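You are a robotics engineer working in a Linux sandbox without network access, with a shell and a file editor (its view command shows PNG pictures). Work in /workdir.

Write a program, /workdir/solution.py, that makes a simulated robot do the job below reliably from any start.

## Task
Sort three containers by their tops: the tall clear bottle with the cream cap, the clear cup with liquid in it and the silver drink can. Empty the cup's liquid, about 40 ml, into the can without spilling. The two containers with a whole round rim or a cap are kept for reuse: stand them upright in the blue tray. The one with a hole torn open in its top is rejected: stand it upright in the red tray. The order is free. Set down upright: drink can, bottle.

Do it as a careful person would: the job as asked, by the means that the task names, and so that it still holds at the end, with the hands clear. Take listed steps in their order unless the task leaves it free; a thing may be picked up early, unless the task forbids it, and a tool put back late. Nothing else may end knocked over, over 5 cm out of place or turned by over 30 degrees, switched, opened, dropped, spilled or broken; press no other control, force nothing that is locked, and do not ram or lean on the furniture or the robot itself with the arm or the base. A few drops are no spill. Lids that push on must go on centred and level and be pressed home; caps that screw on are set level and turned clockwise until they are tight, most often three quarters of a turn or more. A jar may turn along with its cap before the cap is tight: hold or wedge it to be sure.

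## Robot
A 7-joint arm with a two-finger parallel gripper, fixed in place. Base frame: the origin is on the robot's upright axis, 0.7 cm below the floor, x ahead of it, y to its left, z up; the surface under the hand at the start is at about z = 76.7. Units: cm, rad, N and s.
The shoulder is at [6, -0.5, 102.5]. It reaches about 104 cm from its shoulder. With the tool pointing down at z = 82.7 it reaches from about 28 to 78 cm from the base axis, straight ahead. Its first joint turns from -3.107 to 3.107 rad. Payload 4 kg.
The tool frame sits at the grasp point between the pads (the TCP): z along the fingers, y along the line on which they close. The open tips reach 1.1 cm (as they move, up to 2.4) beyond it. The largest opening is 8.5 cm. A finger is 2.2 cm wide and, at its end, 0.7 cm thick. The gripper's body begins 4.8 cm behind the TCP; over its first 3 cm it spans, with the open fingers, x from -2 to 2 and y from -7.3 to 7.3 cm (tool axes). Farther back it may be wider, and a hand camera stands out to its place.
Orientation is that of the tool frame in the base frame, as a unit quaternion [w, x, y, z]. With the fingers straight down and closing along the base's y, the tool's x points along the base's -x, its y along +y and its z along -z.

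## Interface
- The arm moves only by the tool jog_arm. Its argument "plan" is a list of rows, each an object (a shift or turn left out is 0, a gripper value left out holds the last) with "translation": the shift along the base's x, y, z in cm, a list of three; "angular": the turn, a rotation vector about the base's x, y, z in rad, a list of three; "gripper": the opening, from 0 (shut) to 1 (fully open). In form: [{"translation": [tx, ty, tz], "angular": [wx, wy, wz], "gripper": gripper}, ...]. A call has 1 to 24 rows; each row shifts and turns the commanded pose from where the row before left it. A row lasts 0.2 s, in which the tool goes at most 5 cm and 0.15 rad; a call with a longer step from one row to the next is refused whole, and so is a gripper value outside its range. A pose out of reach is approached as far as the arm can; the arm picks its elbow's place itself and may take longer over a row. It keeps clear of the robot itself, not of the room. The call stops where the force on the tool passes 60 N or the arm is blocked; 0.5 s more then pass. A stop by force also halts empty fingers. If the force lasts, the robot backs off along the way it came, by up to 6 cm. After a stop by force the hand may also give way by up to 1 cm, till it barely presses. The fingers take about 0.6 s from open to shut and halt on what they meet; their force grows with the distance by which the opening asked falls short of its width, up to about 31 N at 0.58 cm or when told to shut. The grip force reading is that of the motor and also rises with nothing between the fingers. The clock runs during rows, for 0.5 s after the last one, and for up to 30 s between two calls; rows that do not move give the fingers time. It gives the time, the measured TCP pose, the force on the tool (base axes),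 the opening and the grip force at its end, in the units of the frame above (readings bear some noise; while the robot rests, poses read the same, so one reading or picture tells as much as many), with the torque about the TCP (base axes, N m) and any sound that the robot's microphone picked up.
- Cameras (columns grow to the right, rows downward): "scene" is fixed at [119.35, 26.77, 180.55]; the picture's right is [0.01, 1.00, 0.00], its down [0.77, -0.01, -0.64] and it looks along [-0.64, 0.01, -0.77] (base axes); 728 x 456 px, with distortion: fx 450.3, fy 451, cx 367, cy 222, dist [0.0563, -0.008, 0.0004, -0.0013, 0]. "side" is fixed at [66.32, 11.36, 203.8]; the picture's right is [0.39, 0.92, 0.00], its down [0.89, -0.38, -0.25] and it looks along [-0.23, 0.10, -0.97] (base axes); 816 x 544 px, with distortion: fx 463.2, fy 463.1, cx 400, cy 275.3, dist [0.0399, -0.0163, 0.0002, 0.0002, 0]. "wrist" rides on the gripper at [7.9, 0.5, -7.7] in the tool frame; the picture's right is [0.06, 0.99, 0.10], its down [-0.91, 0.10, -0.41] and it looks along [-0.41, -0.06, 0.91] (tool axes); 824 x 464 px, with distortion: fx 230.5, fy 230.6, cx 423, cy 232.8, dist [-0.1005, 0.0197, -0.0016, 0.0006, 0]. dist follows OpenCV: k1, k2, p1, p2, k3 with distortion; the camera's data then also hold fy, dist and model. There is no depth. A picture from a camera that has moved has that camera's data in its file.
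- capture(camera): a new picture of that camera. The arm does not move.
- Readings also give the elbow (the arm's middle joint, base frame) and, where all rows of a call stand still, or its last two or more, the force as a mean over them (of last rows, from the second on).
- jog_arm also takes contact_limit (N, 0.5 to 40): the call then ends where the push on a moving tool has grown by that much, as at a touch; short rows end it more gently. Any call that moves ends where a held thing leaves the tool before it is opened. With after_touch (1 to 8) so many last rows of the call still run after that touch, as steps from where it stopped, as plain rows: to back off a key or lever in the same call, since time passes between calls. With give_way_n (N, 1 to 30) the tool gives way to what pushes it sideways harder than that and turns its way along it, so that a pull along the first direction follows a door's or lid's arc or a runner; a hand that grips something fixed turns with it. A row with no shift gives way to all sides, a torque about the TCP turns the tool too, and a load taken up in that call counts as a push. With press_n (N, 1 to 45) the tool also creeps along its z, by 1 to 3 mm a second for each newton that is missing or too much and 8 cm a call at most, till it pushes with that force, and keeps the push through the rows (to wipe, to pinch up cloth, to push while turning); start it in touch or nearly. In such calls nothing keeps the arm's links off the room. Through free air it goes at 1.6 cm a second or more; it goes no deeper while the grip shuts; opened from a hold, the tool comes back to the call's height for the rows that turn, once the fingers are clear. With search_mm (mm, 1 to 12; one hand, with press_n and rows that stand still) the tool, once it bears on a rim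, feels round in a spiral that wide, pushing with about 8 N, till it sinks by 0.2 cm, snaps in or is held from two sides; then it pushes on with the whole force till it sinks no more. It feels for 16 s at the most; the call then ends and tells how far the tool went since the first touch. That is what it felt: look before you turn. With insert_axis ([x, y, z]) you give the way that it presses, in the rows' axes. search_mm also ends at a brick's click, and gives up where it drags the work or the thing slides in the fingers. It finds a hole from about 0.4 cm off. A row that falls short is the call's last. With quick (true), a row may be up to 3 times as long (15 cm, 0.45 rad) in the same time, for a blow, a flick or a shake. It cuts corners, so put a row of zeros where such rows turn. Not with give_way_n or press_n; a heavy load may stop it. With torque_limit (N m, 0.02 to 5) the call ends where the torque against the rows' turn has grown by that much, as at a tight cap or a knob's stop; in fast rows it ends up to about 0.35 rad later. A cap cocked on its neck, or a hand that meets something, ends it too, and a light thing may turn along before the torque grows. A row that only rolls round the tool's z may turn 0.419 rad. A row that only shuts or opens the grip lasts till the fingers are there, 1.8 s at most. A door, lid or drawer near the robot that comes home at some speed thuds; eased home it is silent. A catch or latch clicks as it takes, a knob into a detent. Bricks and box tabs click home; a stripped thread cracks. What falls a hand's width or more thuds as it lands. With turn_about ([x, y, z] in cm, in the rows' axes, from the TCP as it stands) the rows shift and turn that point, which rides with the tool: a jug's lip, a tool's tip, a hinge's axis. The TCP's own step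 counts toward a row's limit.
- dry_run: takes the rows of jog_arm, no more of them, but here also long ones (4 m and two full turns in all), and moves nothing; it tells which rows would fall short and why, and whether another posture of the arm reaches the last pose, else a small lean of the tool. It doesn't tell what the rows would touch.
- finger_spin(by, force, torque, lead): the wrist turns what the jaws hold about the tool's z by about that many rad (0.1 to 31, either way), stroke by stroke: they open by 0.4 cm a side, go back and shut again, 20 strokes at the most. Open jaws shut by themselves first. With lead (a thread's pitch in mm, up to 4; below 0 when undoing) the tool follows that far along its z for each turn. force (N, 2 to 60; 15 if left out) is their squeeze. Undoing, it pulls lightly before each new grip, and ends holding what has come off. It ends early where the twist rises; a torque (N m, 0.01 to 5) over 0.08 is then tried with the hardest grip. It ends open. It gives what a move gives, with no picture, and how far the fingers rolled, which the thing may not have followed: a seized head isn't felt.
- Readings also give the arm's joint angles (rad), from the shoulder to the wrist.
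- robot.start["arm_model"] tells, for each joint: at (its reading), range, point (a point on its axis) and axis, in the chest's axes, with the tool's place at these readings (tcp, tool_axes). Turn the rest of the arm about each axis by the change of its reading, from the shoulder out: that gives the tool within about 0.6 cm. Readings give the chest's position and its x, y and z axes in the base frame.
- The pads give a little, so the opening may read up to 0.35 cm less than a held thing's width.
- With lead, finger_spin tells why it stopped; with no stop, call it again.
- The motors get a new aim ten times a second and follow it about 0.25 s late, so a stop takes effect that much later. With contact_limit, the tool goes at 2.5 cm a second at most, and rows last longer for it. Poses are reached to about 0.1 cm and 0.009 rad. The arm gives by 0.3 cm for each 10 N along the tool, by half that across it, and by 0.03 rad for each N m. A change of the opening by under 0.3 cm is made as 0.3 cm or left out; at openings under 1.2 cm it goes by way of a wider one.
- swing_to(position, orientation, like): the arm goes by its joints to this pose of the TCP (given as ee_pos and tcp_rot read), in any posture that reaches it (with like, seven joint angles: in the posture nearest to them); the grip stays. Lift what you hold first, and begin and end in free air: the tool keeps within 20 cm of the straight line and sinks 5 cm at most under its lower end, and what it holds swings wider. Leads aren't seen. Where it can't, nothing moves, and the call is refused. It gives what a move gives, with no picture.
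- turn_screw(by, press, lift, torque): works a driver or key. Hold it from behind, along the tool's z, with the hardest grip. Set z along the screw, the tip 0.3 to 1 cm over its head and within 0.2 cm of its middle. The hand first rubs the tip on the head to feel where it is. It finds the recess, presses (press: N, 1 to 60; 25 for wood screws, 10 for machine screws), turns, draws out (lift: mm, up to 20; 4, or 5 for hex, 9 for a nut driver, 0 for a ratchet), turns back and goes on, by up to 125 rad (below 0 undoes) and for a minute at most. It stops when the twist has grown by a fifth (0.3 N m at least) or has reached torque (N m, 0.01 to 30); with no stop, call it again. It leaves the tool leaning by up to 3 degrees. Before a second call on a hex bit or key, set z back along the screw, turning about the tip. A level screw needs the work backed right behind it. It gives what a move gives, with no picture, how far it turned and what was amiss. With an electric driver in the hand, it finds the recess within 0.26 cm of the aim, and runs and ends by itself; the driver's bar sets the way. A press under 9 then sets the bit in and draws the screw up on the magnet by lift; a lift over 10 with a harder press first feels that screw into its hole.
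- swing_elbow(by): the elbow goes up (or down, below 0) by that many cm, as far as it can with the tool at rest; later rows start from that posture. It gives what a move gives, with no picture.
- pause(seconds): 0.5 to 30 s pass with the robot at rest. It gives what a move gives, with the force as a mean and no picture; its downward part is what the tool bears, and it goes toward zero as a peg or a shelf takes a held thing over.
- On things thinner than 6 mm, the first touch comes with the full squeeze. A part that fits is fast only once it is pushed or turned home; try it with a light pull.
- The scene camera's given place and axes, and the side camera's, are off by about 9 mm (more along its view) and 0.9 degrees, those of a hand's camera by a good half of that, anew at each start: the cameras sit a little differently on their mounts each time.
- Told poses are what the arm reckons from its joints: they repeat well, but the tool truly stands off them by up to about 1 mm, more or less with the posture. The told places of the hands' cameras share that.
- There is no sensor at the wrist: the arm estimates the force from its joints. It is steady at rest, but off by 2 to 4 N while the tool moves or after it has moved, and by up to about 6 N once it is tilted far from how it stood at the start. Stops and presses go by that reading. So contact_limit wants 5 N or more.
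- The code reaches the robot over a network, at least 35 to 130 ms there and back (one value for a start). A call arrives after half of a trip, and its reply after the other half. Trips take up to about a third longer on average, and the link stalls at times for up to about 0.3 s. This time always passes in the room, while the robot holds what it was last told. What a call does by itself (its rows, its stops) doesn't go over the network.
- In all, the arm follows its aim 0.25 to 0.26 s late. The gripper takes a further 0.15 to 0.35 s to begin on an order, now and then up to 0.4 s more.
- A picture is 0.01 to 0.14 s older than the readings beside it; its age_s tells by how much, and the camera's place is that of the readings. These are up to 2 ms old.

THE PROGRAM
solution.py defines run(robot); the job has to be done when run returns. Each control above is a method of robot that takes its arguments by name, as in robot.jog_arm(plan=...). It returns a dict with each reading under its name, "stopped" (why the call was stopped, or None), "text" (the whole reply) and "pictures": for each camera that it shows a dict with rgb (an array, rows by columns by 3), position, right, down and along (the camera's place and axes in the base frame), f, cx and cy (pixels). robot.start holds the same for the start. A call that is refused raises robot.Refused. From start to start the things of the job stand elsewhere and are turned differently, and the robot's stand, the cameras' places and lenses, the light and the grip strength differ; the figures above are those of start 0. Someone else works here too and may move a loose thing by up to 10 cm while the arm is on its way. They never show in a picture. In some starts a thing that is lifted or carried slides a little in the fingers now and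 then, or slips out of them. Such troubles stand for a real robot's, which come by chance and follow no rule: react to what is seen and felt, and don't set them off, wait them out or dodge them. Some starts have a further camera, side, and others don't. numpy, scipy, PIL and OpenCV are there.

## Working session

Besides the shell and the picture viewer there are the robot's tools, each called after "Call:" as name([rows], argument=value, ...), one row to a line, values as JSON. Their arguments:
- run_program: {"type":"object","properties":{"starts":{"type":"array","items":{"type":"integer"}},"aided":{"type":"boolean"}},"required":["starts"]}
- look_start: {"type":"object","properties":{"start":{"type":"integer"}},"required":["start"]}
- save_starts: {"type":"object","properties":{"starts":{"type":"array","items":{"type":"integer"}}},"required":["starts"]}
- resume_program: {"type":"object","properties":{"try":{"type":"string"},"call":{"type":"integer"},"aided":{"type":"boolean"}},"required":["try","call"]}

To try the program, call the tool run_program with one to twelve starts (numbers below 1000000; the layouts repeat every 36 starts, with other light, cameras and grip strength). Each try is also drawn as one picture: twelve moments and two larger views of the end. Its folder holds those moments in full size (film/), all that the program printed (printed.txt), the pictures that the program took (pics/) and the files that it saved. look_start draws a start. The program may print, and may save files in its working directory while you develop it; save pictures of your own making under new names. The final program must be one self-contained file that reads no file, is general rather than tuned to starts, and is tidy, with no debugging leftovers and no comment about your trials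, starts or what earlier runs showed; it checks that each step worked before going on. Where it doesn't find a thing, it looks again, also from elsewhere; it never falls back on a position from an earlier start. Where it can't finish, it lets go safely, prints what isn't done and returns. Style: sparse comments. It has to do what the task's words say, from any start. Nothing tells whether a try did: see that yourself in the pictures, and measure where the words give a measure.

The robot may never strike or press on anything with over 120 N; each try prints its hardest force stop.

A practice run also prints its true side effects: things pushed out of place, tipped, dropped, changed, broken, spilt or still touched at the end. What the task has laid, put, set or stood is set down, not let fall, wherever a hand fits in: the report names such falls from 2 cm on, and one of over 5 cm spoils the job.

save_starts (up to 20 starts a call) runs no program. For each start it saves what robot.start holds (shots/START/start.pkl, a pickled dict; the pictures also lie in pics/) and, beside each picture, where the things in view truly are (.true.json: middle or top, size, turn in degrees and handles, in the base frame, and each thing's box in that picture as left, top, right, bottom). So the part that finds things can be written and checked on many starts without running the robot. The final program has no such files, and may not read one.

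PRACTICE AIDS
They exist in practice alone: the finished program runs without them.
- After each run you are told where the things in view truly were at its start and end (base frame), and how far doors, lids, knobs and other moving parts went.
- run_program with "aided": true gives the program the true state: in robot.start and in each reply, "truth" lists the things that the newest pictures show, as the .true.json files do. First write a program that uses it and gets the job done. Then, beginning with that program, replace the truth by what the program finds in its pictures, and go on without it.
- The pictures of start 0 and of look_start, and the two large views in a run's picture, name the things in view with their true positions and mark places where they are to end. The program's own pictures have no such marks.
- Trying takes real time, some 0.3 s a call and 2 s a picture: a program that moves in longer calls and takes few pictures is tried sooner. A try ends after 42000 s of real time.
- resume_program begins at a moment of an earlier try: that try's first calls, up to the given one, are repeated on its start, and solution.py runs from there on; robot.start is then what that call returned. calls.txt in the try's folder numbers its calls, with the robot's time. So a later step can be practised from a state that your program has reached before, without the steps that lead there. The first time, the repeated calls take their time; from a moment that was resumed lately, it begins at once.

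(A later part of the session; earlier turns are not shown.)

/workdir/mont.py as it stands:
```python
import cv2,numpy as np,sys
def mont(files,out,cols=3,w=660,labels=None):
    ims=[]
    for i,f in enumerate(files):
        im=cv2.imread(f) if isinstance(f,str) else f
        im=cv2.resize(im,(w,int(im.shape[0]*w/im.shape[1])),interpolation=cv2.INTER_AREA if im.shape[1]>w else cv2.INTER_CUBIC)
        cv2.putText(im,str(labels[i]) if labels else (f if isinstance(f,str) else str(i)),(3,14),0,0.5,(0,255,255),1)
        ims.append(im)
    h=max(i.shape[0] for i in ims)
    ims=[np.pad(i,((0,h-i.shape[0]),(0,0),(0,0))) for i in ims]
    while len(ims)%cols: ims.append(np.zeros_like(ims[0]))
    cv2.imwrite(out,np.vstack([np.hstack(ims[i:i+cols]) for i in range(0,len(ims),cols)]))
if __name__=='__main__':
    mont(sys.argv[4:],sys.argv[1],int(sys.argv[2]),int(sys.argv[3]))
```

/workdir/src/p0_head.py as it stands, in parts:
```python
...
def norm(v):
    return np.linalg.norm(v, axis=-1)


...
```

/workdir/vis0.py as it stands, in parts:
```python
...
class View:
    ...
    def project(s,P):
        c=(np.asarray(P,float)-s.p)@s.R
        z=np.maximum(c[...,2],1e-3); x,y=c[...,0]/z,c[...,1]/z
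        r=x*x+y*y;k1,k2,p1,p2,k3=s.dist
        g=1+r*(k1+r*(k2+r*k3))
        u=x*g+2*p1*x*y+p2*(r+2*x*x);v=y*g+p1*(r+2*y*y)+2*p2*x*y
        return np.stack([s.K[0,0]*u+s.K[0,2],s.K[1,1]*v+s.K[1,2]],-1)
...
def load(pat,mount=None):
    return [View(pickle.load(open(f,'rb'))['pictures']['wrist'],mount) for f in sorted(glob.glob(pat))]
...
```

```bash
cd /workdir && for s in 4 18; do echo == $s; grep -n -B6 -A8 "REFUSED" runs/009_start$s/log.txt | cut -c1-330 | head -70; done; grep -l REFUSED runs/009*/log.txt
```

```text
== 4
136-167 jog_arm 260.4 [85.69, 18.61, 94.24] F [-1.3, -3.0, -0.2] g 3.2 70.6 q [0.41, 0.9, 0.13, 1.09, 0.51, 0.5, -0.85]  
137-168 jog_arm 262.1 [85.68, 18.57, 96.19] F [-0.4, -2.3, -2.7] g 3.16 70.2 q [0.4, 0.88, 0.11, 1.06, 0.49, 0.54, -0.82]  
138-170 capture lifted bottle bottle [85.7, 18.6, 87.7] tilt 0 rel [0.0, 0.0, -8.5]
139-171 jog_arm 265.8 [85.66, 18.65, 109.55] F [-0.5, -2.5, 0.2] g 3.16 70.6 q [0.35, 0.8, 0.02, 0.78, 0.41, 0.88, -0.62]  
140-173 capture high bottle bottle [85.7, 18.6, 101.0] tilt 0 rel [0.0, -0.0, -8.5]
141-174 swing_to 270.4 [50.9, 41.13, 109.51] F [0.3, -2.8, -1.4] g 3.16 70.8 q [1.18, 0.48, 0.16, 1.36, 0.74, 1.1, -1.48]  
142:   # REFUSED swing_to it found no way there; nothing moved
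143-   # STATION FAILED -23.788906628129638 45 [[ 1.89  0.24  0.3   1.73  0.7   1.43 -1.99]
144- [ 1.63  0.66  0.3   1.08  0.53  1.76 -1.97]]
145:   # REFUSED swing_to it found no way there; nothing moved
146-   # STATION FAILED 76.21109337187036 45 [[-0.68  0.34 -0.45  1.62 -0.63  1.44  1.94]
147- [-0.97 -0.14 -0.45  2.12 -0.87  1.35  1.94]]
148-   # TROUBLE no way
149-178 capture trouble bottle [50.9, 41.1, 101.0] tilt 0 rel [-0.0, -0.0, -8.5]
150-180 jog_arm 276.2 [50.87, 41.08, 109.52] F [-0.3, -2.8, -0.2] g 8.52 0.0 q [1.18, 0.48, 0.16, 1.36, 0.74, 1.1, -1.48]  NOTE ['heard: thud']
151-181 jog_arm 277.1 [50.84, 41.06, 107.98] F [-1.7, -3.7, 1.2] g 8.52 0.1 q [1.18, 0.49, 0.16, 1.39, 0.76, 1.07, -1.51]  
152-183 capture trouble bottle [50.8, 41.0, 84.5] tilt 0 rel [-0.0, -0.1, -23.5]
153-184 swing_to 280.2 [42.47, 27.74, 98.1] F [2.0, -0.4, -2.2] g 8.52 0.1 q [0.86, 0.3, 0.01, 1.78, 0.39, 0.93, -1.32]  
== 18
76-87 jog_arm 161.4 [26.7, 13.17, 93.98] F [1.1, -3.1, -1.0] g 6.79 35.3 q [0.31, 0.43, 0.74, 2.26, -0.76, 1.43, -0.2]  
77-88 jog_arm 163.0 [27.08, 12.45, 94.35] F [1.4, 1.6, -2.0] g 6.79 35.1 q [0.12, 0.61, 0.67, 2.21, -0.77, 1.6, -0.02]  
78-91 capture poured cup [26.8, 13.0, 94.5] tilt 102 rel [-0.3, 0.5, 0.2]
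79-92 jog_arm 171.4 [26.22, 14.14, 95.1] F [-2.4, -2.2, -0.1] g 6.79 35.6 q [1.57, 0.37, 0.44, 2.09, 0.41, 1.25, -2.5]  
80-93 jog_arm 172.8 [22.64, 20.25, 95.47] F [-0.5, -3.0, 1.1] g 6.79 35.3 q [1.64, 0.45, 0.38, 1.93, 0.32, 1.37, -2.55]  
81-95 capture postpour cup [22.6, 20.2, 94.9] tilt 0 rel [-0.1, 0.0, -0.6]
82:   # REFUSED swing_to it found no way there; nothing moved
83-   # STATION FAILED -19.914618362407772 48 [[ 1.61  0.37 -0.3   2.05  0.79  1.26 -2.5 ]
84- [ 1.45  0.68 -0.3   1.48  0.71  1.58 -2.5 ]]
85-97 swing_to 176.8 [17.02, 31.56, 95.47] F [0.1, -4.4, 2.6] g 6.79 35.1 q [1.51, 0.4, -0.43, 2.04, 0.82, 1.31, -2.54]  
86-   # station -90 48 1.07 [ 1.49  0.39 -0.45  2.05  0.82  1.3  -2.55]
87-100 capture insA blue tray cup [17.0, 31.5, 94.9] tilt 0 rel [-0.0, -0.1, -0.6]
88-101 jog_arm 179.7 [20.57, 41.21, 95.45] F [-2.7, -3.1, 2.2] g 6.79 35.6 q [1.46, 0.69, -0.28, 1.48, 0.71, 1.57, -2.5]  
89-103 capture insB blue tray cup [20.5, 41.2, 94.9] tilt 0 rel [-0.1, -0.0, -0.6]
90-104 swing_to 183.2 [36.17, 30.54, 95.55] F [-4.0, -0.5, 1.5] g 6.79 35.4 q [1.5, 0.45, 0.29, 1.9, 0.73, 1.02, -2.13]  
--
152-184 jog_arm 281.1 [86.23, 12.69, 93.53] F [-3.8, -3.3, 6.2] g 3.19 35.7 q [0.39, 0.94, 0.14, 1.01, 0.63, 0.65, -1.11]  
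153-185 jog_arm 282.9 [86.19, 12.7, 95.54] F [-4.3, -3.3, -1.6] g 3.19 34.6 q [0.38, 0.92, 0.13, 0.99, 0.62, 0.69, -1.08]  
154-187 capture lifted bottle bottle [86.2, 12.7, 87.1] tilt 0 rel [0.0, -0.0, -8.4]
155-188 jog_arm 286.6 [86.13, 12.7, 108.84] F [-3.5, -1.6, -1.6] g 3.19 35.6 q [0.35, 0.85, 0.05, 0.7, 0.52, 1.0, -0.85]  
156-190 capture high bottle bottle [86.1, 12.8, 100.3] tilt 0 rel [-0.0, 0.1, -8.5]
157-191 swing_to 291.0 [47.09, 40.85, 108.77] F [-3.0, -2.4, 1.7] g 3.19 35.5 q [1.24, 0.51, 0.12, 1.34, 0.76, 1.24, -1.63]  
158:   # REFUSED swing_to it found no way there; nothing moved
159-   # STATION FAILED -19.914618362407772 45 [[ 1.85  0.18  0.    1.83  0.7   1.54 -2.17]
160- [ 1.64  0.55  0.    1.26  0.63  1.8  -2.2 ]]
161:   # REFUSED swing_to it found no way there; nothing moved
162-   # STATION FAILED -19.914618362407772 45 [[ 1.48  0.19 -0.45  1.83  0.75  1.6  -2.24]
163- [ 1.39  0.58 -0.45  1.26  0.79  1.92 -2.35]]
164-   # TROUBLE no way
165-195 capture trouble bottle [47.1, 40.9, 100.4] tilt 0 rel [-0.0, 0.0, -8.5]
166-197 jog_arm 296.7 [47.14, 40.85, 108.87] F [-2.9, -2.8, 3.4] g 8.52 0.1 q [1.24, 0.51, 0.12, 1.34, 0.76, 1.24, -1.63]  NOTE ['heard: thud, thud']
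167-198 jog_arm 297.7 [47.13, 40.85, 108.01] F [-1.9, -3.8, 2.6] g 8.52 0.0 q [1.24, 0.51, 0.13, 1.36, 0.76, 1.23, -1.65]  
168-200 capture trouble bottle [55.4, 49.7, 78.8] tilt 90 rel [8.3, 8.9, -29.2]
169-201 swing_to 301.0 [27.16, 29.46, 97.46] F [-2.4, -0.2, 2.5] g 8.52 0.0 q [1.24, 0.22, -0.01, 1.93, 0.41, 1.06, -1.85]  
runs/009_start18/log.txt
runs/009_start4/log.txt
runs/009_start5/log.txt
```

```bash
cd /workdir && cat > mv.py <<'E'
import pickle,glob,sys,numpy as np
for f in sorted(glob.glob(sys.argv[1]+'/shots.pkl')):
    S=pickle.load(open(f,'rb'));seen={};print('==',f,len(S))
    for s in S:
        for t in s['truth'] or []:
            c=np.array(t['centre']);o=seen.get(t['name'])
            if o is not None and (np.linalg.norm(c-o[0])>0.25):
                rel=c-s['state']['ee_pos'];
                held=s['state']['grip_width']<8 and np.linalg.norm(rel[:2])<2
                if not held: print('  ',s['n'],s['tag'],'| prev',o[1],t['name'],o[0],'->',c,t['tilt'])
                elif o[2] is not None and np.linalg.norm(rel-o[2])>.3 and t['tilt']<20 and s['tag']!='postpour': print('   slip',s['n'],s['tag'],t['name'],o[2].round(1),rel.round(1),t['tilt'],s['state']['grip_width'])
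            rel=c-s['state']['ee_pos']
            seen[t['name']]=(c,s['tag'],rel if np.linalg.norm(rel[:2])<2 else None)
E
python3 mv.py 'runs/009*'; grep -B3 -A3 REFUSED runs/009_start5/log.txt | cut -c1-200; ls runs/009_start3
```

```text
== runs/009_start1/shots.pkl 60
   115 placed cup | prev low blue tray alcohol dipping cup [39.1 24.6 86.1] -> [39.1 24.5 80.2] 0
   162 placed can | prev low red tray empty drink can [27.1 62.8 90.4] -> [27.1 62.7 84.5] 0
   209 placed bottle | prev low blue tray alcohol bottle [39.2 33.3 91.5] -> [39.2 33.3 85.6] 0
   209 placed bottle | prev low blue tray bottle cap [39.2 33.3 99.7] -> [39.2 33.3 93.8] 0
== runs/009_start13/shots.pkl 60
   slip 75 high cup alcohol dipping cup [ 0.  -0.  -0.6] [ 0.1 -0.  -0.9] 2 6.77
   83 tilted | prev prepour empty drink can [  9.  -33.7  83.9] -> [  9.3 -33.6  83.9] 0
   89 poured | prev tilted empty drink can [  9.3 -33.6  83.9] -> [ 11.  -33.5  83.9] 0
   93 postpour | prev poured empty drink can [ 11.  -33.5  83.9] -> [ 12.7 -33.4  83.9] 0
   slip 104 over blue tray alcohol dipping cup [ 0.7  0.  -0.3] [ 0.4  0.6 -0.3] 1 6.56
   114 placed cup | prev low blue tray alcohol dipping cup [ 28.7 -21.9  86.3] -> [ 28.6 -22.   80. ] 0
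   161 placed can | prev low red tray empty drink can [ 60.2 -22.6  90.1] -> [ 60.2 -22.7  84.3] 0
   209 placed bottle | prev low blue tray alcohol bottle [ 27.7 -31.3  91.3] -> [ 27.8 -31.3  85.4] 0
   209 placed bottle | prev low blue tray bottle cap [ 27.7 -31.3  99.5] -> [ 27.8 -31.3  93.6] 0
== runs/009_start18/shots.pkl 55
   117 placed cup | prev low blue tray alcohol dipping cup [36.1 30.6 84.7] -> [36.1 30.6 78.9] 0
   164 placed can | prev low red tray empty drink can [32.9 56.  89. ] -> [33.  55.9 83.1] 0
   200 trouble | prev trouble alcohol bottle [ 47.1  40.9 100.4] -> [55.4 49.7 78.8] 90
   200 trouble | prev trouble bottle cap [ 47.1  40.8 108.6] -> [60.8 55.9 78.8] 90
== runs/009_start2/shots.pkl 56
   115 placed cup | prev low blue tray alcohol dipping cup [33.4 22.3 86.2] -> [33.4 22.3 80.3] 0
   slip 141 trouble empty drink can [ 0.   0.1 -4.1] [  0.1   0.7 -12.3] 0 4.69
   194 placed bottle | prev low blue tray alcohol bottle [42.2 20.2 91.6] -> [42.1 20.2 85.7] 0
   194 placed bottle | prev low blue tray bottle cap [42.1 20.2 99.8] -> [42.1 20.2 93.9] 0
== runs/009_start3/shots.pkl 61
   slip 99 insA blue tray alcohol dipping cup [-0.1  0.3 -0.4] [-0.3  0.8  0. ] 1 6.49
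   slip 102 insB blue tray alcohol dipping cup [-0.3  0.8  0. ] [0.1 0.8 0.1] 1 6.49
   slip 107 over blue tray alcohol dipping cup [0.1 0.8 0.1] [0.9 0.1 0.1] 1 6.49
   117 placed cup | prev low blue tray alcohol dipping cup [46.2 30.1 86.2] -> [46.2 30.1 79.6] 0
   165 placed can | prev low red tray empty drink can [27.9 50.7 89.7] -> [27.9 50.7 83.9] 0
   slip 191 high bottle alcohol bottle [ 0.  -0.1 -8.6] [ -0.1  -0.  -11.1] 0 3.19
   slip 191 high bottle bottle cap [-0.1 -0.1 -0.3] [-0.1 -0.1 -2.8] 0 3.19
== runs/009_start30/shots.pkl 60
   116 placed cup | prev low blue tray alcohol dipping cup [34.4 52.8 84.4] -> [34.3 52.8 78.5] 0
   212 placed bottle | prev low blue tray alcohol bottle [41.9 47.9 89.8] -> [41.9 47.9 83.8] 0
   212 placed bottle | prev low blue tray bottle cap [41.8 48.  98. ] -> [41.9 47.9 92.1] 0
== runs/009_start36/shots.pkl 60
   116 placed cup | prev low blue tray alcohol dipping cup [39.  33.5 86. ] -> [39.  33.5 80.1] 0
   163 placed can | prev low red tray empty drink can [30.7 69.6 90.2] -> [30.7 69.6 84.4] 0
   211 placed bottle | prev low blue tray alcohol bottle [40.4 42.1 91.4] -> [40.4 42.1 85.5] 0
   211 placed bottle | prev low blue tray bottle cap [40.4 42.1 99.6] -> [40.4 42.1 93.7] 0
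== runs/009_start39/shots.pkl 60
   115 placed cup | prev low blue tray alcohol dipping cup [45.3 30.  85.5] -> [45.3 30.1 79.6] 0
   163 placed can | prev low red tray empty drink can [27.8 50.8 89.7] -> [27.8 50.8 83.9] 0
   210 placed bottle | prev low blue tray alcohol bottle [36.6 29.1 90.9] -> [36.6 29.1 85. ] 0
   210 placed bottle | prev low blue tray bottle cap [36.6 29.1 99.1] -> [36.6 29.1 93.2] 0
== runs/009_start4/shots.pkl 51
   115 placed cup | prev low blue tray alcohol dipping cup [51.1 30.2 85.7] -> [51.1 30.2 79.6] 0
   146 trouble | prev trouble empty drink can [32.6 13.2 94.7] -> [25.5  9.2 78.6] 91
   183 trouble | prev trouble alcohol bottle [ 50.9  41.1 101. ] -> [50.8 41.  84.5] 0
   183 trouble | prev trouble bottle cap [ 50.9  41.1 109.2] -> [50.8 41.  92.8] 0
== runs/009_start5/shots.pkl 60
   119 placed cup | prev low blue tray alcohol dipping cup [48.7 31.5 85.5] -> [48.7 31.5 79.6] 0
   166 placed can | prev low red tray empty drink can [29.5 60.5 89.8] -> [29.5 60.5 83.9] 0
   214 placed bottle | prev low blue tray alcohol bottle [40.1 29.6 90.8] -> [40.1 29.6 85. ] 0
   214 placed bottle | prev low blue tray bottle cap [40.1 29.5 99. ] -> [40.1 29.6 93.2] 0
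== runs/009_start7/shots.pkl 60
   115 placed cup | prev low blue tray alcohol dipping cup [37.5 35.1 85.3] -> [37.5 35.3 79.1] 0
   163 placed can | prev low red tray empty drink can [33.2 67.  89.2] -> [33.2 67.  83.3] 0
   211 placed bottle | prev low blue tray alcohol bottle [36.1 43.7 90.3] -> [36.1 43.7 84.4] 0
   211 placed bottle | prev low blue tray bottle cap [36.  43.7 98.5] -> [36.1 43.7 92.7] 0
== runs/009_start8/shots.pkl 60
   slip 107 over blue tray alcohol dipping cup [-0.   0.3 -0.6] [ 0.3 -0.1 -0.3] 3 6.59
   117 placed cup | prev low blue tray alcohol dipping cup [41.  24.8 85. ] -> [40.9 24.7 78.8] 0
   slip 149 insA red tray empty drink can [-0.1  0.  -4.1] [-0.  -0.1 -4.3] 1 5.04
   166 placed can | prev low red tray empty drink can [32.5 48.3 88.7] -> [32.5 48.4 83.1] 0
   214 placed bottle | prev low blue tray alcohol bottle [32.7 21.  90.1] -> [32.6 20.9 84.2] 0
   214 placed bottle | prev low blue tray bottle cap [32.7 20.9 98.3] -> [32.6 20.9 92.4] 0
98 capture insA blue tray cup [52.8, 8.8, 95.7] tilt 0 rel [-0.0, -0.0, -0.6]
99 jog_arm 161.6 [42.68, 7.32, 96.32] F [0.7, 1.6, -0.1] g 6.75 16.9 q [-0.48, 0.38, -0.15, 1.98, -0.73, 1.13, 2.28]  
101 capture insB blue tray cup [42.7, 7.3, 95.7] tilt 1 rel [0.0, -0.1, -0.6]
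   # REFUSED swing_to it found no way there; nothing moved
   # STATION FAILED 16.415688714775293 48 [[ 0.72  0.32 -0.15  2.08 -1.76 -0.42  1.36]
 [ 0.73  0.38 -0.15  2.12 -1.54 -0.42  1.13]
 [ 0.73  0.44 -0.15  2.15 -1.34 -0.44  0.9 ]
--
 [ 0.73  0.58 -0.15  2.19 -1.01 -0.52  0.55]
 [ 0.73  0.66 -0.15  2.21 -0.89 -0.58  0.42]
 [ 0.73  0.73 -0.15  2.21 -0.8  -0.64  0.32]]
   # REFUSED swing_to it found no way there; nothing moved
   # STATION FAILED 16.415688714775293 48 [[ 0.49  0.34 -0.45  2.08 -1.7  -0.53  1.32]
 [ 0.5   0.4  -0.45  2.12 -1.52 -0.54  1.14]
 [ 0.5   0.47 -0.45  2.15 -1.36 -0.57  0.97]
--
 [ 0.52  0.7  -0.45  2.21 -1.   -0.73  0.61]
 [ 0.52  0.78 -0.45  2.21 -0.92 -0.8   0.53]]
104 swing_to 165.7 [57.54, 24.78, 96.34] F [0.8, 1.4, 0.1] g 6.75 17.5 q [0.24, 0.4, -0.0, 1.95, -1.2, 0.41, 1.63]  
   # REFUSED swing_to it found no way there; nothing moved
   # STATION FAILED 6.415688714775293 48 [[ 0.81  0.36 -0.15  2.01 -1.89 -0.6   1.29]
 [ 0.81  0.42 -0.15  2.05 -1.75 -0.58  1.14]
 [ 0.81  0.47 -0.15  2.08 -1.61 -0.58  0.97]
calls.txt
film
film.png
log.txt
pics
printed.txt
shots.pkl
solution.py
```

```bash
cd /workdir && for d in runs/009*; do echo -n "$d: "; grep -A7 "capture at can" $d/log.txt | grep jog_arm | sed -E 's/.* g ([0-9.]+ [0-9.]+) q \[[^]]*\](.*)/\1\2/' | cut -c1-60| tr '\n' '|'; grep -B3 "capture hover can" $d/log.txt | grep station | cut -c1-30; done; echo; for d in runs/009*; do echo -n "$d: "; grep -A7 "capture at cup" $d/log.txt | grep jog_arm | sed -E 's/.* g ([0-9.]+ [0-9.]+) q \[[^]]*\](.*)/\1\2/' | cut -c1-60| tr '\n' '|'; echo; done; python3 - <<'E'
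import json
T=json.load(open('/workdir/shots/0/pics/000_scene.true.json'))['things']
for t in T:
    if t['name'] in('alcohol dipping cup','empty drink can','alcohol bottle','bottle cap','blue sorting tray'): print(t)
E
```

```text
runs/009_start1: 6.21 0.0  |5.44 2.7  |5.09 16.9  |5.09 16.7  |5.09 16.8  |   # station 80 58 0.53 [-0.34
runs/009_start13: 6.19 0.0  |5.47 4.6  |5.0 14.6  |5.0 15.0  |5.0 14.7  |   # station 70 58 0.26 [-1.87
runs/009_start18: 6.24 0.1  |5.52 3.2  |5.47 21.2  |5.47 21.7  |5.47 21.2  |   # station -100 58 0.93 [ 1.
runs/009_start2: 6.26 0.0  |5.44 1.3  |4.73 3.5  NOTE ['heard: crack']|4.73 2.9  |4.69 0.0 STOP stopped in row 6: the held thing left the tool|   # station 70 58 0.34 [-0.29
runs/009_start3: 6.24 0.0  |5.44 1.1  |4.91 7.1  NOTE ['heard: crack']|4.91 6.8  |4.91 6.5  |   # station 50 58 0.27 [-0.17
runs/009_start30: 6.19 0.1  |5.47 2.8  |4.83 0.1 STOP stopped in row 3: the held thing left the tool|4.83 0.1  |4.83 0.0  |   # station 80 58 0.38 [-0.22
runs/009_start36: 6.25 0.1  |5.43 0.6  |4.69 11.0  NOTE ['heard: crack']|4.69 10.3  |4.69 10.5  |   # station 80 58 0.57 [-0.28
runs/009_start39: 6.24 0.1  |5.45 0.7  |5.33 30.7  |5.33 30.4  |5.33 30.1  |   # station 50 58 0.27 [-0.17
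runs/009_start4: 6.24 0.1  |5.44 0.9  |4.76 10.5  NOTE ['heard: crack']|4.76 10.2  |4.73 9.8 STOP stopped in row 7: the held thing left the tool|   # station -80 58 0.39 [ 1.1
runs/009_start5: 6.24 0.0  |5.47 0.7  |5.41 14.3  |5.41 14.5  |5.41 14.8  |   # station 80 58 0.38 [-0.34
runs/009_start7: 6.21 0.2  |5.48 2.1  |5.39 14.3  |5.39 14.9  |5.39 14.6  |   # station 100 58 1.29 [-1.0
runs/009_start8: 6.24 0.0  |5.48 1.5  |5.08 8.2  NOTE ['heard: crack']|5.08 8.4  |5.08 8.4  |   # station 80 58 0.39 [-0.7 

runs/009_start1: 7.33 0.0  |6.75 23.3  |6.75 61.8  |6.75 61.6  |6.75 61.9  |
runs/009_start13: 7.31 0.1  |6.77 18.1  |6.8 61.5  |6.8 61.6  |6.77 62.3  |
runs/009_start18: 7.32 0.1  |6.79 17.7  |6.79 36.0  |6.79 35.7  |6.79 35.2  |
runs/009_start2: 7.31 0.1  |6.83 25.6  |6.83 82.9  |6.83 83.2  |6.8 80.7  |
runs/009_start3: 7.33 0.1  |6.8 18.4  |6.8 39.7  |6.8 39.0  |6.8 39.5  |
runs/009_start30: 7.33 0.0  |6.73 16.6  |6.76 62.3  |6.76 62.1  |6.76 61.6  |
runs/009_start36: 7.33 0.0  |6.8 18.0  |6.8 61.5  |6.8 61.7  |6.8 61.7  |
runs/009_start39: 7.32 0.0  |6.79 16.1  |6.79 51.9  |6.79 51.7  |6.79 51.9  |
runs/009_start4: 7.33 0.1  |6.77 12.4  |6.8 68.9  |6.8 69.2  |6.8 69.3  |
runs/009_start5: 7.33 0.0  |6.75 17.3  |6.75 17.3  |6.75 17.4  |6.75 17.5  |
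runs/009_start7: 7.31 0.0  |6.76 17.7  |6.76 18.4  |6.76 18.3  |6.76 18.4  |
runs/009_start8: 7.33 0.1  |6.8 19.9  |6.8 34.5  |6.8 33.6  |6.8 33.5  |
{'name': 'alcohol dipping cup', 'centre': [38.8, -4.4, 79.7], 'size': [7.0, 6.8, 6.0], 'yaw': -113.0, 'tilt': 0, 'foot_top_z': [76.7, 82.7], 'box': [235, 217, 262, 247]}
{'name': 'empty drink can', 'centre': [30.3, 12.0, 84.0], 'size': [5.8, 5.7, 14.6], 'yaw': 58.0, 'tilt': 0, 'foot_top_z': [76.7, 91.3], 'box': [296, 175, 320, 223]}
{'name': 'blue sorting tray', 'centre': [39.7, 37.9, 78.7], 'size': [14.5, 21.0, 4.0], 'yaw': -9.0, 'tilt': 0, 'foot_top_z': [76.7, 80.7], 'box': [358, 209, 436, 264]}
{'name': 'alcohol bottle', 'centre': [86.7, 24.3, 86.3], 'size': [6.7, 6.7, 16.8], 'yaw': -157.0, 'tilt': 0, 'foot_top_z': [77.9, 94.7], 'box': [331, 371, 366, 423]}
```

```bash
cd /workdir && for s in 13 3; do echo == $s; grep -A22 "capture high cup" runs/009_start$s/log.txt | sed -E 's/ q \[[^]]*\]//' | cut -c1-200; done
```

```text
== 13
75 capture high cup cup [4.4, -22.6, 95.8] tilt 2 rel [0.1, -0.0, -0.9]
76 swing_to 128.6 [-2.44, -34.74, 96.69] F [1.9, 1.1, 1.9] g 6.77 62.2  
   # station 95 48 0.51 [-2.34  0.54 -0.15  1.68 -0.46  1.46  2.46]
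79 capture prepour cup [-2.4, -34.8, 95.8] tilt 2 rel [0.0, -0.1, -0.9]
80 jog_arm 131.7 [4.27, -34.15, 96.27] F [1.6, 0.6, -0.3] g 6.6 53.4  
81 jog_arm 135.1 [3.41, -34.22, 93.49] F [0.7, 1.3, 0.3] g 6.56 50.1  
83 capture tilted cup [3.7, -34.2, 92.9] tilt 40 rel [0.3, 0.0, -0.6] can [9.3, -33.6, 83.9] tilt 0 rel [5.9, 0.6, -9.6]
84 jog_arm 137.6 [3.87, -34.21, 93.72] F [0.3, 1.2, -1.7] g 6.56 50.4  
85 jog_arm 143.0 [5.56, -34.0, 95.14] F [-1.5, -1.8, 0.0] g 6.56 49.2  
86 jog_arm 144.5 [6.34, -33.93, 95.6] F [-3.5, -2.0, 0.2] g 6.56 49.0  
89 capture poured cup [5.9, -33.9, 95.0] tilt 103 rel [-0.4, 0.0, -0.6] can [11.0, -33.5, 83.9] tilt 0 rel [4.7, 0.4, -11.7]
90 jog_arm 152.7 [6.23, -34.05, 96.33] F [1.5, 4.1, 1.0] g 6.56 48.9  
91 jog_arm 154.4 [-2.5, -34.68, 96.68] F [1.5, 1.7, 1.8] g 6.56 48.6  
93 capture postpour cup [-1.8, -34.6, 96.4] tilt 1 rel [0.7, 0.1, -0.3] can [12.7, -33.4, 83.9] tilt 0 rel [15.2, 1.3, -12.8]
94 swing_to 156.8 [6.47, -35.56, 96.68] F [1.2, 3.1, 0.7] g 6.56 49.3  
   # station 102 48 0.51 [-2.08  0.55 -0.15  1.67 -0.44  1.47  2.47]
97 capture insA blue tray cup [7.1, -35.4, 96.4] tilt 1 rel [0.6, 0.2, -0.3]
98 jog_arm 159.7 [4.81, -25.47, 96.71] F [2.1, 0.7, 1.9] g 6.56 49.3  
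100 capture insB blue tray cup [5.5, -25.5, 96.4] tilt 1 rel [0.7, 0.0, -0.3]
101 swing_to 163.3 [28.33, -22.41, 96.71] F [-0.1, 1.0, 1.4] g 6.56 48.7  
   # station 100 48 1.88 [-1.64  0.46 -0.45  1.88 -0.42  1.3   2.35]
104 capture over blue tray cup [28.7, -21.9, 96.4] tilt 1 rel [0.4, 0.6, -0.3]
105 jog_arm 166.5 [28.32, -22.46, 86.52] F [3.7, 1.5, 0.3] g 6.56 49.0  
== 3
77 capture high cup cup [41.6, 1.2, 95.7] tilt 0 rel [-0.0, -0.0, -0.6]
78 swing_to 134.9 [45.7, -1.19, 96.28] F [-0.4, -0.1, -3.3] g 6.8 39.7  
   # station 92 48 1.11 [-0.44  0.6   0.    1.57 -0.54  1.51  2.46]
81 capture prepour cup [45.7, -1.2, 95.7] tilt 0 rel [0.0, -0.0, -0.6]
82 jog_arm 138.4 [44.53, 6.81, 95.9] F [-1.7, -1.8, -2.3] g 6.8 39.1  
83 jog_arm 141.8 [44.76, 6.07, 94.35] F [0.9, 0.6, -0.5] g 6.76 38.0  
85 capture tilted cup [44.8, 5.9, 93.8] tilt 38 rel [0.0, -0.2, -0.5]
86 jog_arm 144.4 [44.78, 6.15, 94.23] F [0.3, 1.8, 0.8] g 6.76 37.1  
87 jog_arm 149.8 [44.28, 7.78, 94.85] F [0.3, 3.4, -0.5] g 6.76 36.7  
88 jog_arm 151.4 [44.09, 8.6, 95.22] F [-0.5, 3.8, -2.4] g 6.76 36.6  
91 capture poured cup [44.3, 8.0, 95.2] tilt 103 rel [0.2, -0.6, -0.0]
92 jog_arm 159.8 [44.58, 6.75, 96.01] F [-0.9, -0.1, -1.6] g 6.64 34.5  
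93 jog_arm 161.3 [45.72, -1.21, 96.3] F [-1.0, 0.2, -1.5] g 6.64 33.6  
95 capture postpour cup [45.6, -0.9, 95.9] tilt 2 rel [-0.1, 0.3, -0.4]
96 swing_to 164.3 [50.06, 8.25, 96.29] F [-1.3, -2.1, -1.7] g 6.49 36.2  
   # station 90 48 0.6 [-0.3   0.67 -0.15  1.44 -0.52  1.47  2.29]
99 capture insA blue tray cup [49.8, 9.0, 96.3] tilt 1 rel [-0.3, 0.8, 0.0]
100 jog_arm 167.4 [39.92, 6.35, 96.27] F [-2.6, 0.6, -0.5] g 6.49 36.4  
102 capture insB blue tray cup [40.0, 7.2, 96.3] tilt 1 rel [0.1, 0.8, 0.1]
103 swing_to 171.7 [54.2, 23.96, 96.31] F [-4.1, 0.9, -0.2] g 6.49 36.0  
104 swing_to 175.3 [45.33, 30.03, 96.37] F [-2.6, 2.7, 0.2] g 6.49 36.0  
   # station -30 48 0.76 [ 0.85  0.3  -0.15  2.12 -1.85 -0.6   1.22]
107 capture over blue tray cup [46.2, 30.1, 96.4] tilt 1 rel [0.9, 0.1, 0.1]
```

```bash
cd /workdir && cat > ds.py <<'E'
import pickle,glob,numpy as np,cv2
from mont import mont
np.set_printoptions(precision=2,suppress=True,linewidth=170)
NAMES={'cup':'alcohol dipping cup','can':'empty drink can','bottle':'alcohol bottle','blue tray':'blue sorting tray','red tray':'red sorting tray'}
def shots(d): return pickle.load(open(d+'/shots.pkl','rb'))
def dirs(p='009'): return sorted([f[:-10] for f in glob.glob(f'runs/{p}*/shots.pkl')],key=lambda d:(d[:8],int(d.split('start')[1])))
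def tagged(S,*tags): return [s for s in S if s['tag'] in tags]
def bgr(s): return np.ascontiguousarray(s['pic']['rgb'][...,::-1])
def true(S,name):
    for s in S[::-1]:
        for t in s['truth'] or []:
            if t['name']==NAMES[name]: return t
def top(S,o):
    t=true(S,o.name)
    return None if t is None else np.r_[t['centre'][:2],t['foot_top_z'][0]+o.height]
E
python3 - <<'E'
from ds import *
S=shots('runs/009_start8')
L=tagged(S,'start','survey')
mont([bgr(s) for s in L],'v/a.png',3,620,[s['tag'] for s in L])
L=tagged(S,'insA cup','hover cup','pre cup','at cup','high cup','prepour','tilted','poured','postpour','over blue tray','low blue tray','placed cup')[:12]
mont([bgr(s) for s in L],'v/b.png',3,620,[s['tag'] for s in L])
print([(d[9:],round(shots(d)[0]['pic']['f'])) for d in dirs()])
E
```

```text
[('start1', 232), ('start2', 200), ('start3', 261), ('start4', 198), ('start5', 217), ('start7', 248), ('start8', 268), ('start13', 235), ('start18', 306), ('start30', 245), ('start36', 297), ('start39', 173)]
```

View /workdir/v/a.png

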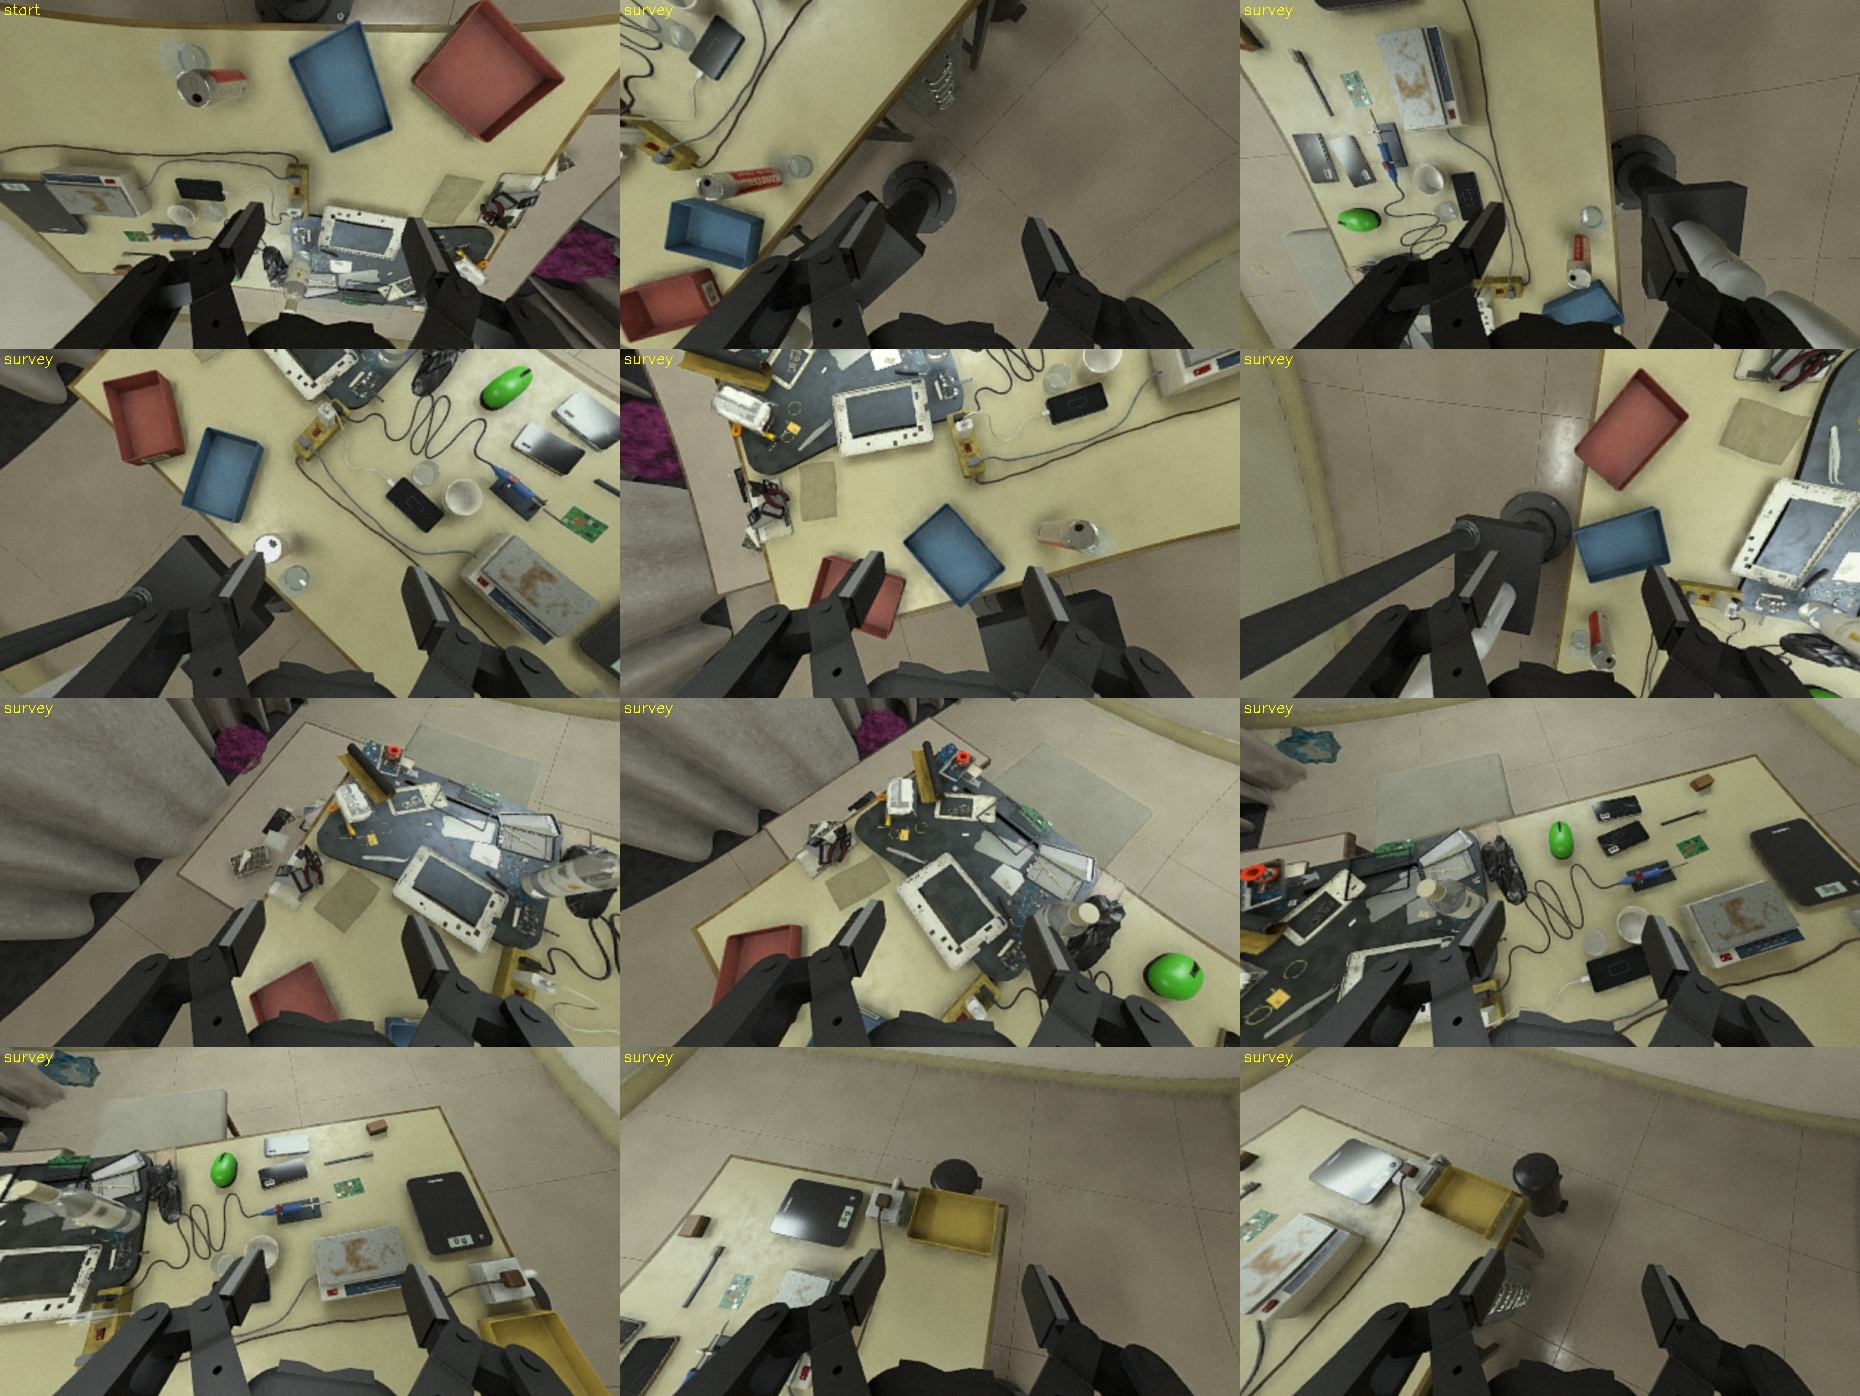

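View /workdir/v/b.png

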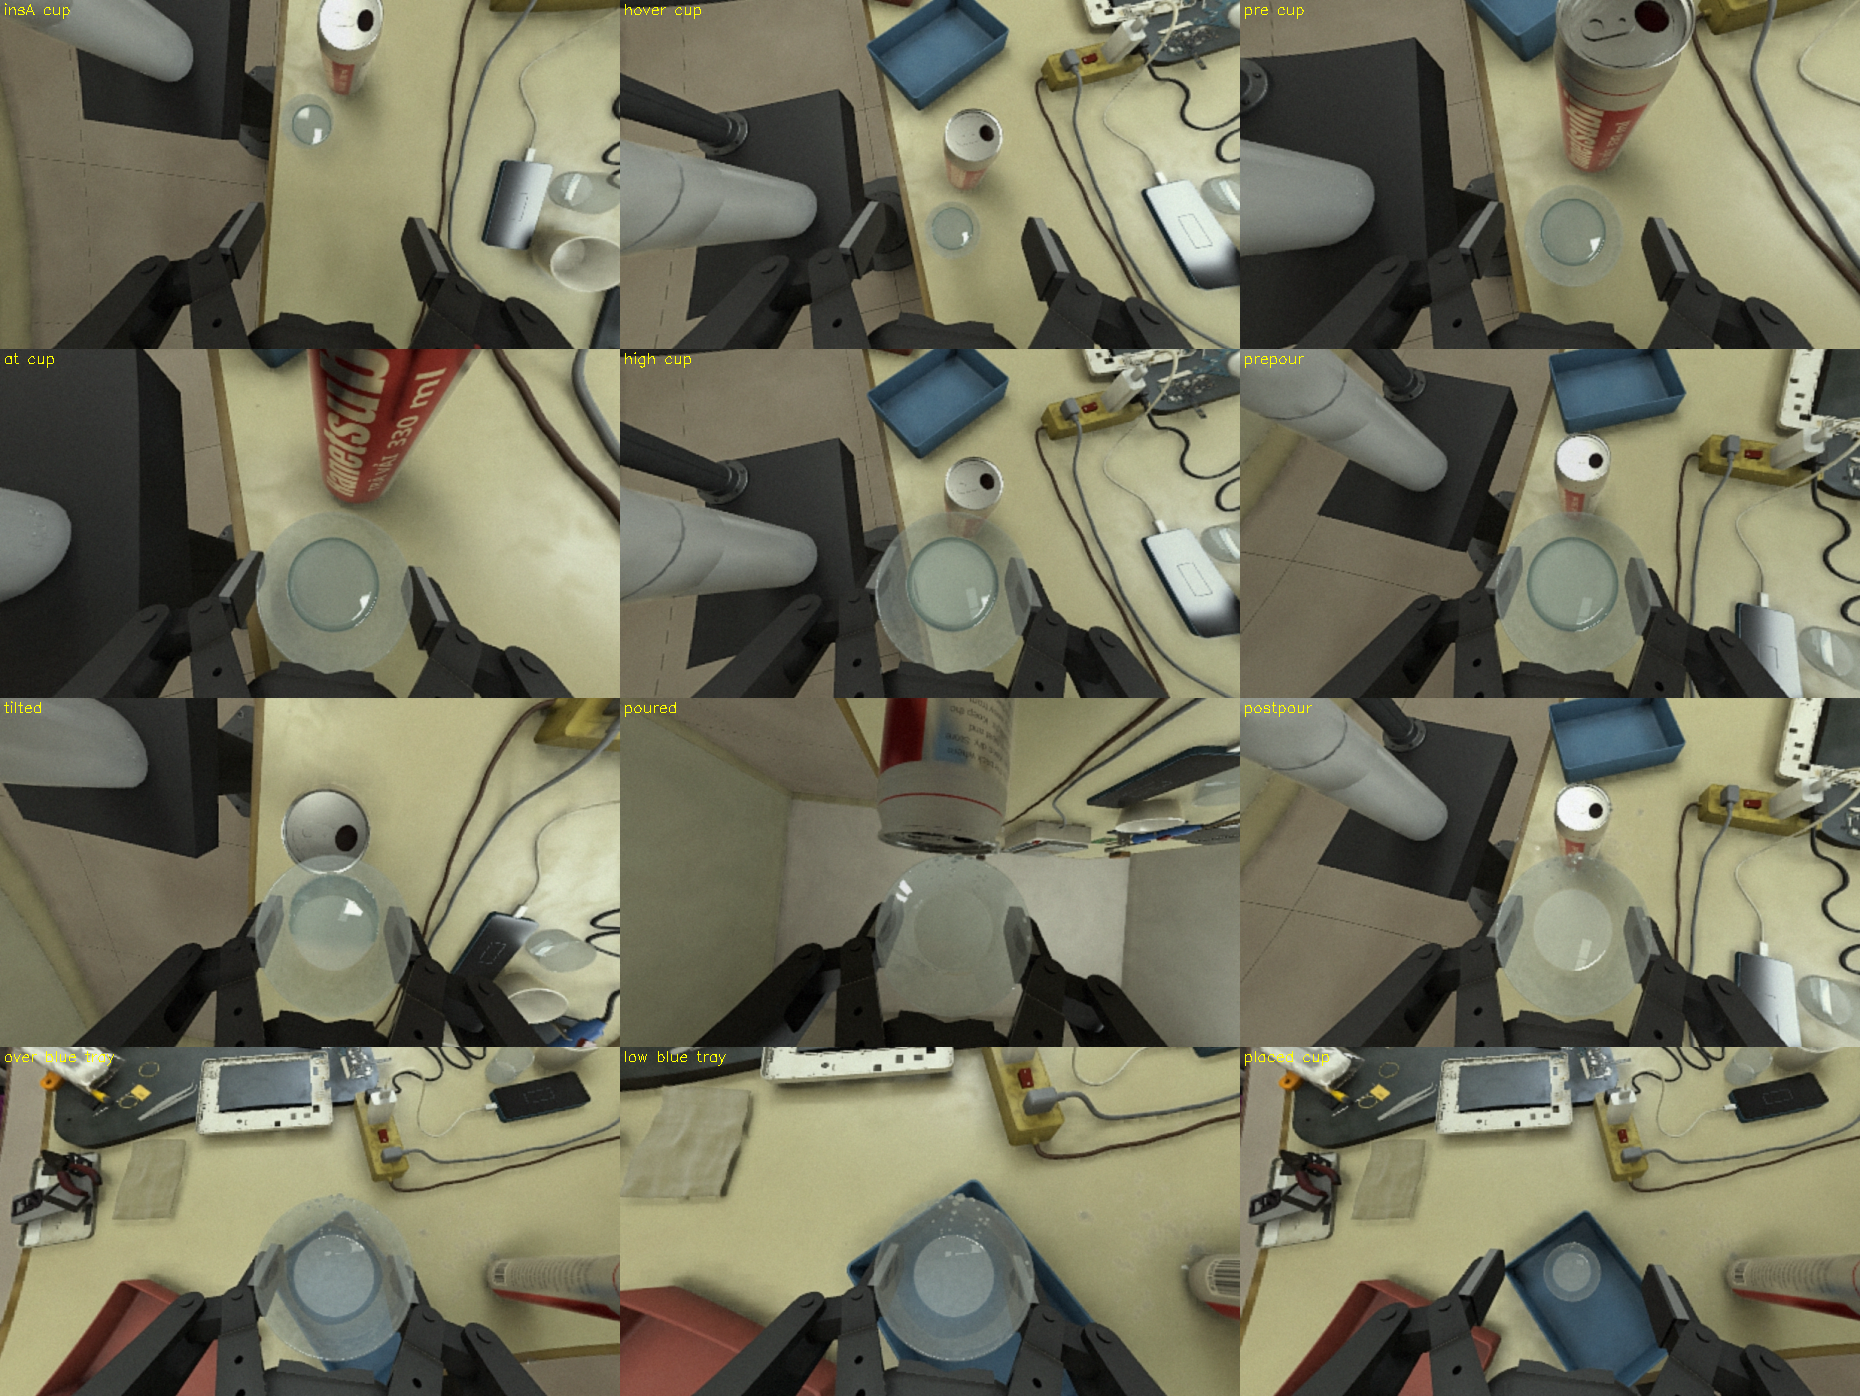

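```bash
cd /workdir && python3 - <<'E'
from ds import *
L=[]
for d in ('runs/009_start3','runs/009_start18'):
    L+=tagged(shots(d),'pre can','high can','over red tray','hover bottle','pre bottle','high bottle','placed bottle')+tagged(shots(d),'over blue tray')[-1:]
mont([bgr(s) for s in L],'v/a.png',4,480,[s['tag'] for s in L])
import json
from vis0 import View
for i in range(40):
    st=pickle.load(open(f'shots/{i}/start.pkl','rb'));v=View(st['pictures']['wrist']);T=json.load(open(f'shots/{i}/pics/000_wrist.true.json'))['things']
    o=[]
    for t in T:
        if t['name'] in('blue sorting tray','red sorting tray','alcohol dipping cup'):
            c=np.array(t['centre']);
            if 'cup' in t['name']: c=c+[5,-7,-3]
            u,w=v.project(c).astype(int)
            if 5<u<818 and 5<w<458: o.append((t['name'][:3],np.median(v.rgb[w-4:w+5,u-4:u+5].reshape(-1,3),0).astype(int).tolist()))
    print(i,sorted(o))
E
```

```text
0 [('alc', [180, 178, 151]), ('blu', [88, 123, 147])]
1 [('alc', [125, 127, 115]), ('blu', [82, 106, 131]), ('red', [133, 79, 69])]
2 [('alc', [141, 136, 106]), ('blu', [73, 94, 111]), ('red', [121, 70, 59])]
3 [('alc', [155, 145, 123]), ('blu', [81, 92, 110]), ('red', [128, 78, 68])]
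4 [('alc', [172, 157, 153]), ('blu', [90, 112, 141]), ('red', [142, 85, 77])]
5 [('alc', [166, 167, 147]), ('blu', [79, 109, 127]), ('red', [126, 79, 70])]
6 [('alc', [178, 165, 140]), ('blu', [90, 109, 127]), ('red', [144, 79, 63])]
7 [('alc', [168, 147, 119]), ('blu', [91, 118, 144])]
8 [('alc', [150, 146, 108]), ('blu', [79, 109, 127]), ('red', [139, 85, 72])]
9 [('alc', [196, 175, 130]), ('blu', [102, 125, 135]), ('red', [168, 97, 70])]
10 [('alc', [178, 175, 148]), ('blu', [90, 119, 132])]
11 [('alc', [136, 133, 121]), ('blu', [71, 94, 113]), ('red', [115, 68, 71])]
12 [('alc', [171, 153, 117]), ('blu', [118, 142, 172]), ('red', [197, 95, 88])]
13 [('alc', [158, 147, 133]), ('blu', [87, 115, 153]), ('red', [144, 83, 72])]
14 [('alc', [167, 151, 124]), ('blu', [103, 118, 125]), ('red', [150, 77, 65])]
15 [('alc', [148, 144, 117]), ('blu', [92, 110, 129]), ('red', [142, 83, 65])]
16 [('alc', [176, 160, 133]), ('blu', [87, 109, 132]), ('red', [138, 81, 70])]
17 [('alc', [150, 138, 116]), ('blu', [78, 98, 118]), ('red', [140, 71, 63])]
18 [('alc', [141, 136, 124]), ('blu', [82, 112, 153]), ('red', [138, 81, 74])]
19 [('alc', [169, 146, 124]), ('blu', [96, 121, 141]), ('red', [155, 87, 82])]
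20 [('alc', [111, 116, 108]), ('blu', [71, 99, 118]), ('red', [152, 92, 85])]
21 [('alc', [135, 123, 102]), ('blu', [54, 69, 77]), ('red', [103, 56, 51])]
22 [('alc', [143, 139, 118]), ('blu', [92, 125, 142]), ('red', [145, 92, 86])]
23 [('alc', [138, 132, 122]), ('blu', [71, 91, 124]), ('red', [133, 67, 55])]
24 [('blu', [65, 92, 106]), ('red', [135, 65, 64])]
25 [('alc', [171, 158, 134]), ('blu', [50, 48, 43]), ('red', [131, 78, 66])]
26 [('alc', [42, 38, 31]), ('blu', [106, 131, 149]), ('red', [168, 93, 71])]
27 [('alc', [173, 163, 144]), ('blu', [91, 124, 149]), ('red', [152, 86, 76])]
28 [('alc', [171, 169, 140]), ('blu', [101, 136, 148]), ('red', [161, 98, 87])]
29 [('alc', [236, 212, 186]), ('blu', [109, 142, 174]), ('red', [180, 102, 96])]
30 [('alc', [188, 166, 151]), ('blu', [106, 125, 153]), ('red', [171, 90, 73])]
31 [('alc', [122, 125, 110]), ('blu', [68, 88, 103]), ('red', [112, 69, 55])]
32 [('alc', [137, 131, 113]), ('blu', [77, 99, 124]), ('red', [136, 75, 67])]
33 [('alc', [208, 184, 135]), ('blu', [105, 124, 142]), ('red', [168, 93, 66])]
34 [('alc', [136, 117, 97]), ('blu', [71, 93, 110]), ('red', [124, 67, 51])]
35 [('alc', [178, 160, 141]), ('blu', [103, 122, 146]), ('red', [169, 86, 83])]
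36 [('alc', [155, 156, 134]), ('blu', [90, 115, 138]), ('red', [147, 88, 69])]
37 [('alc', [176, 163, 155]), ('blu', [82, 111, 146]), ('red', [145, 80, 82])]
38 [('alc', [130, 128, 108]), ('blu', [64, 91, 109]), ('red', [108, 67, 63])]
39 [('alc', [177, 173, 133]), ('blu', [83, 110, 138]), ('red', [142, 86, 67])]
```

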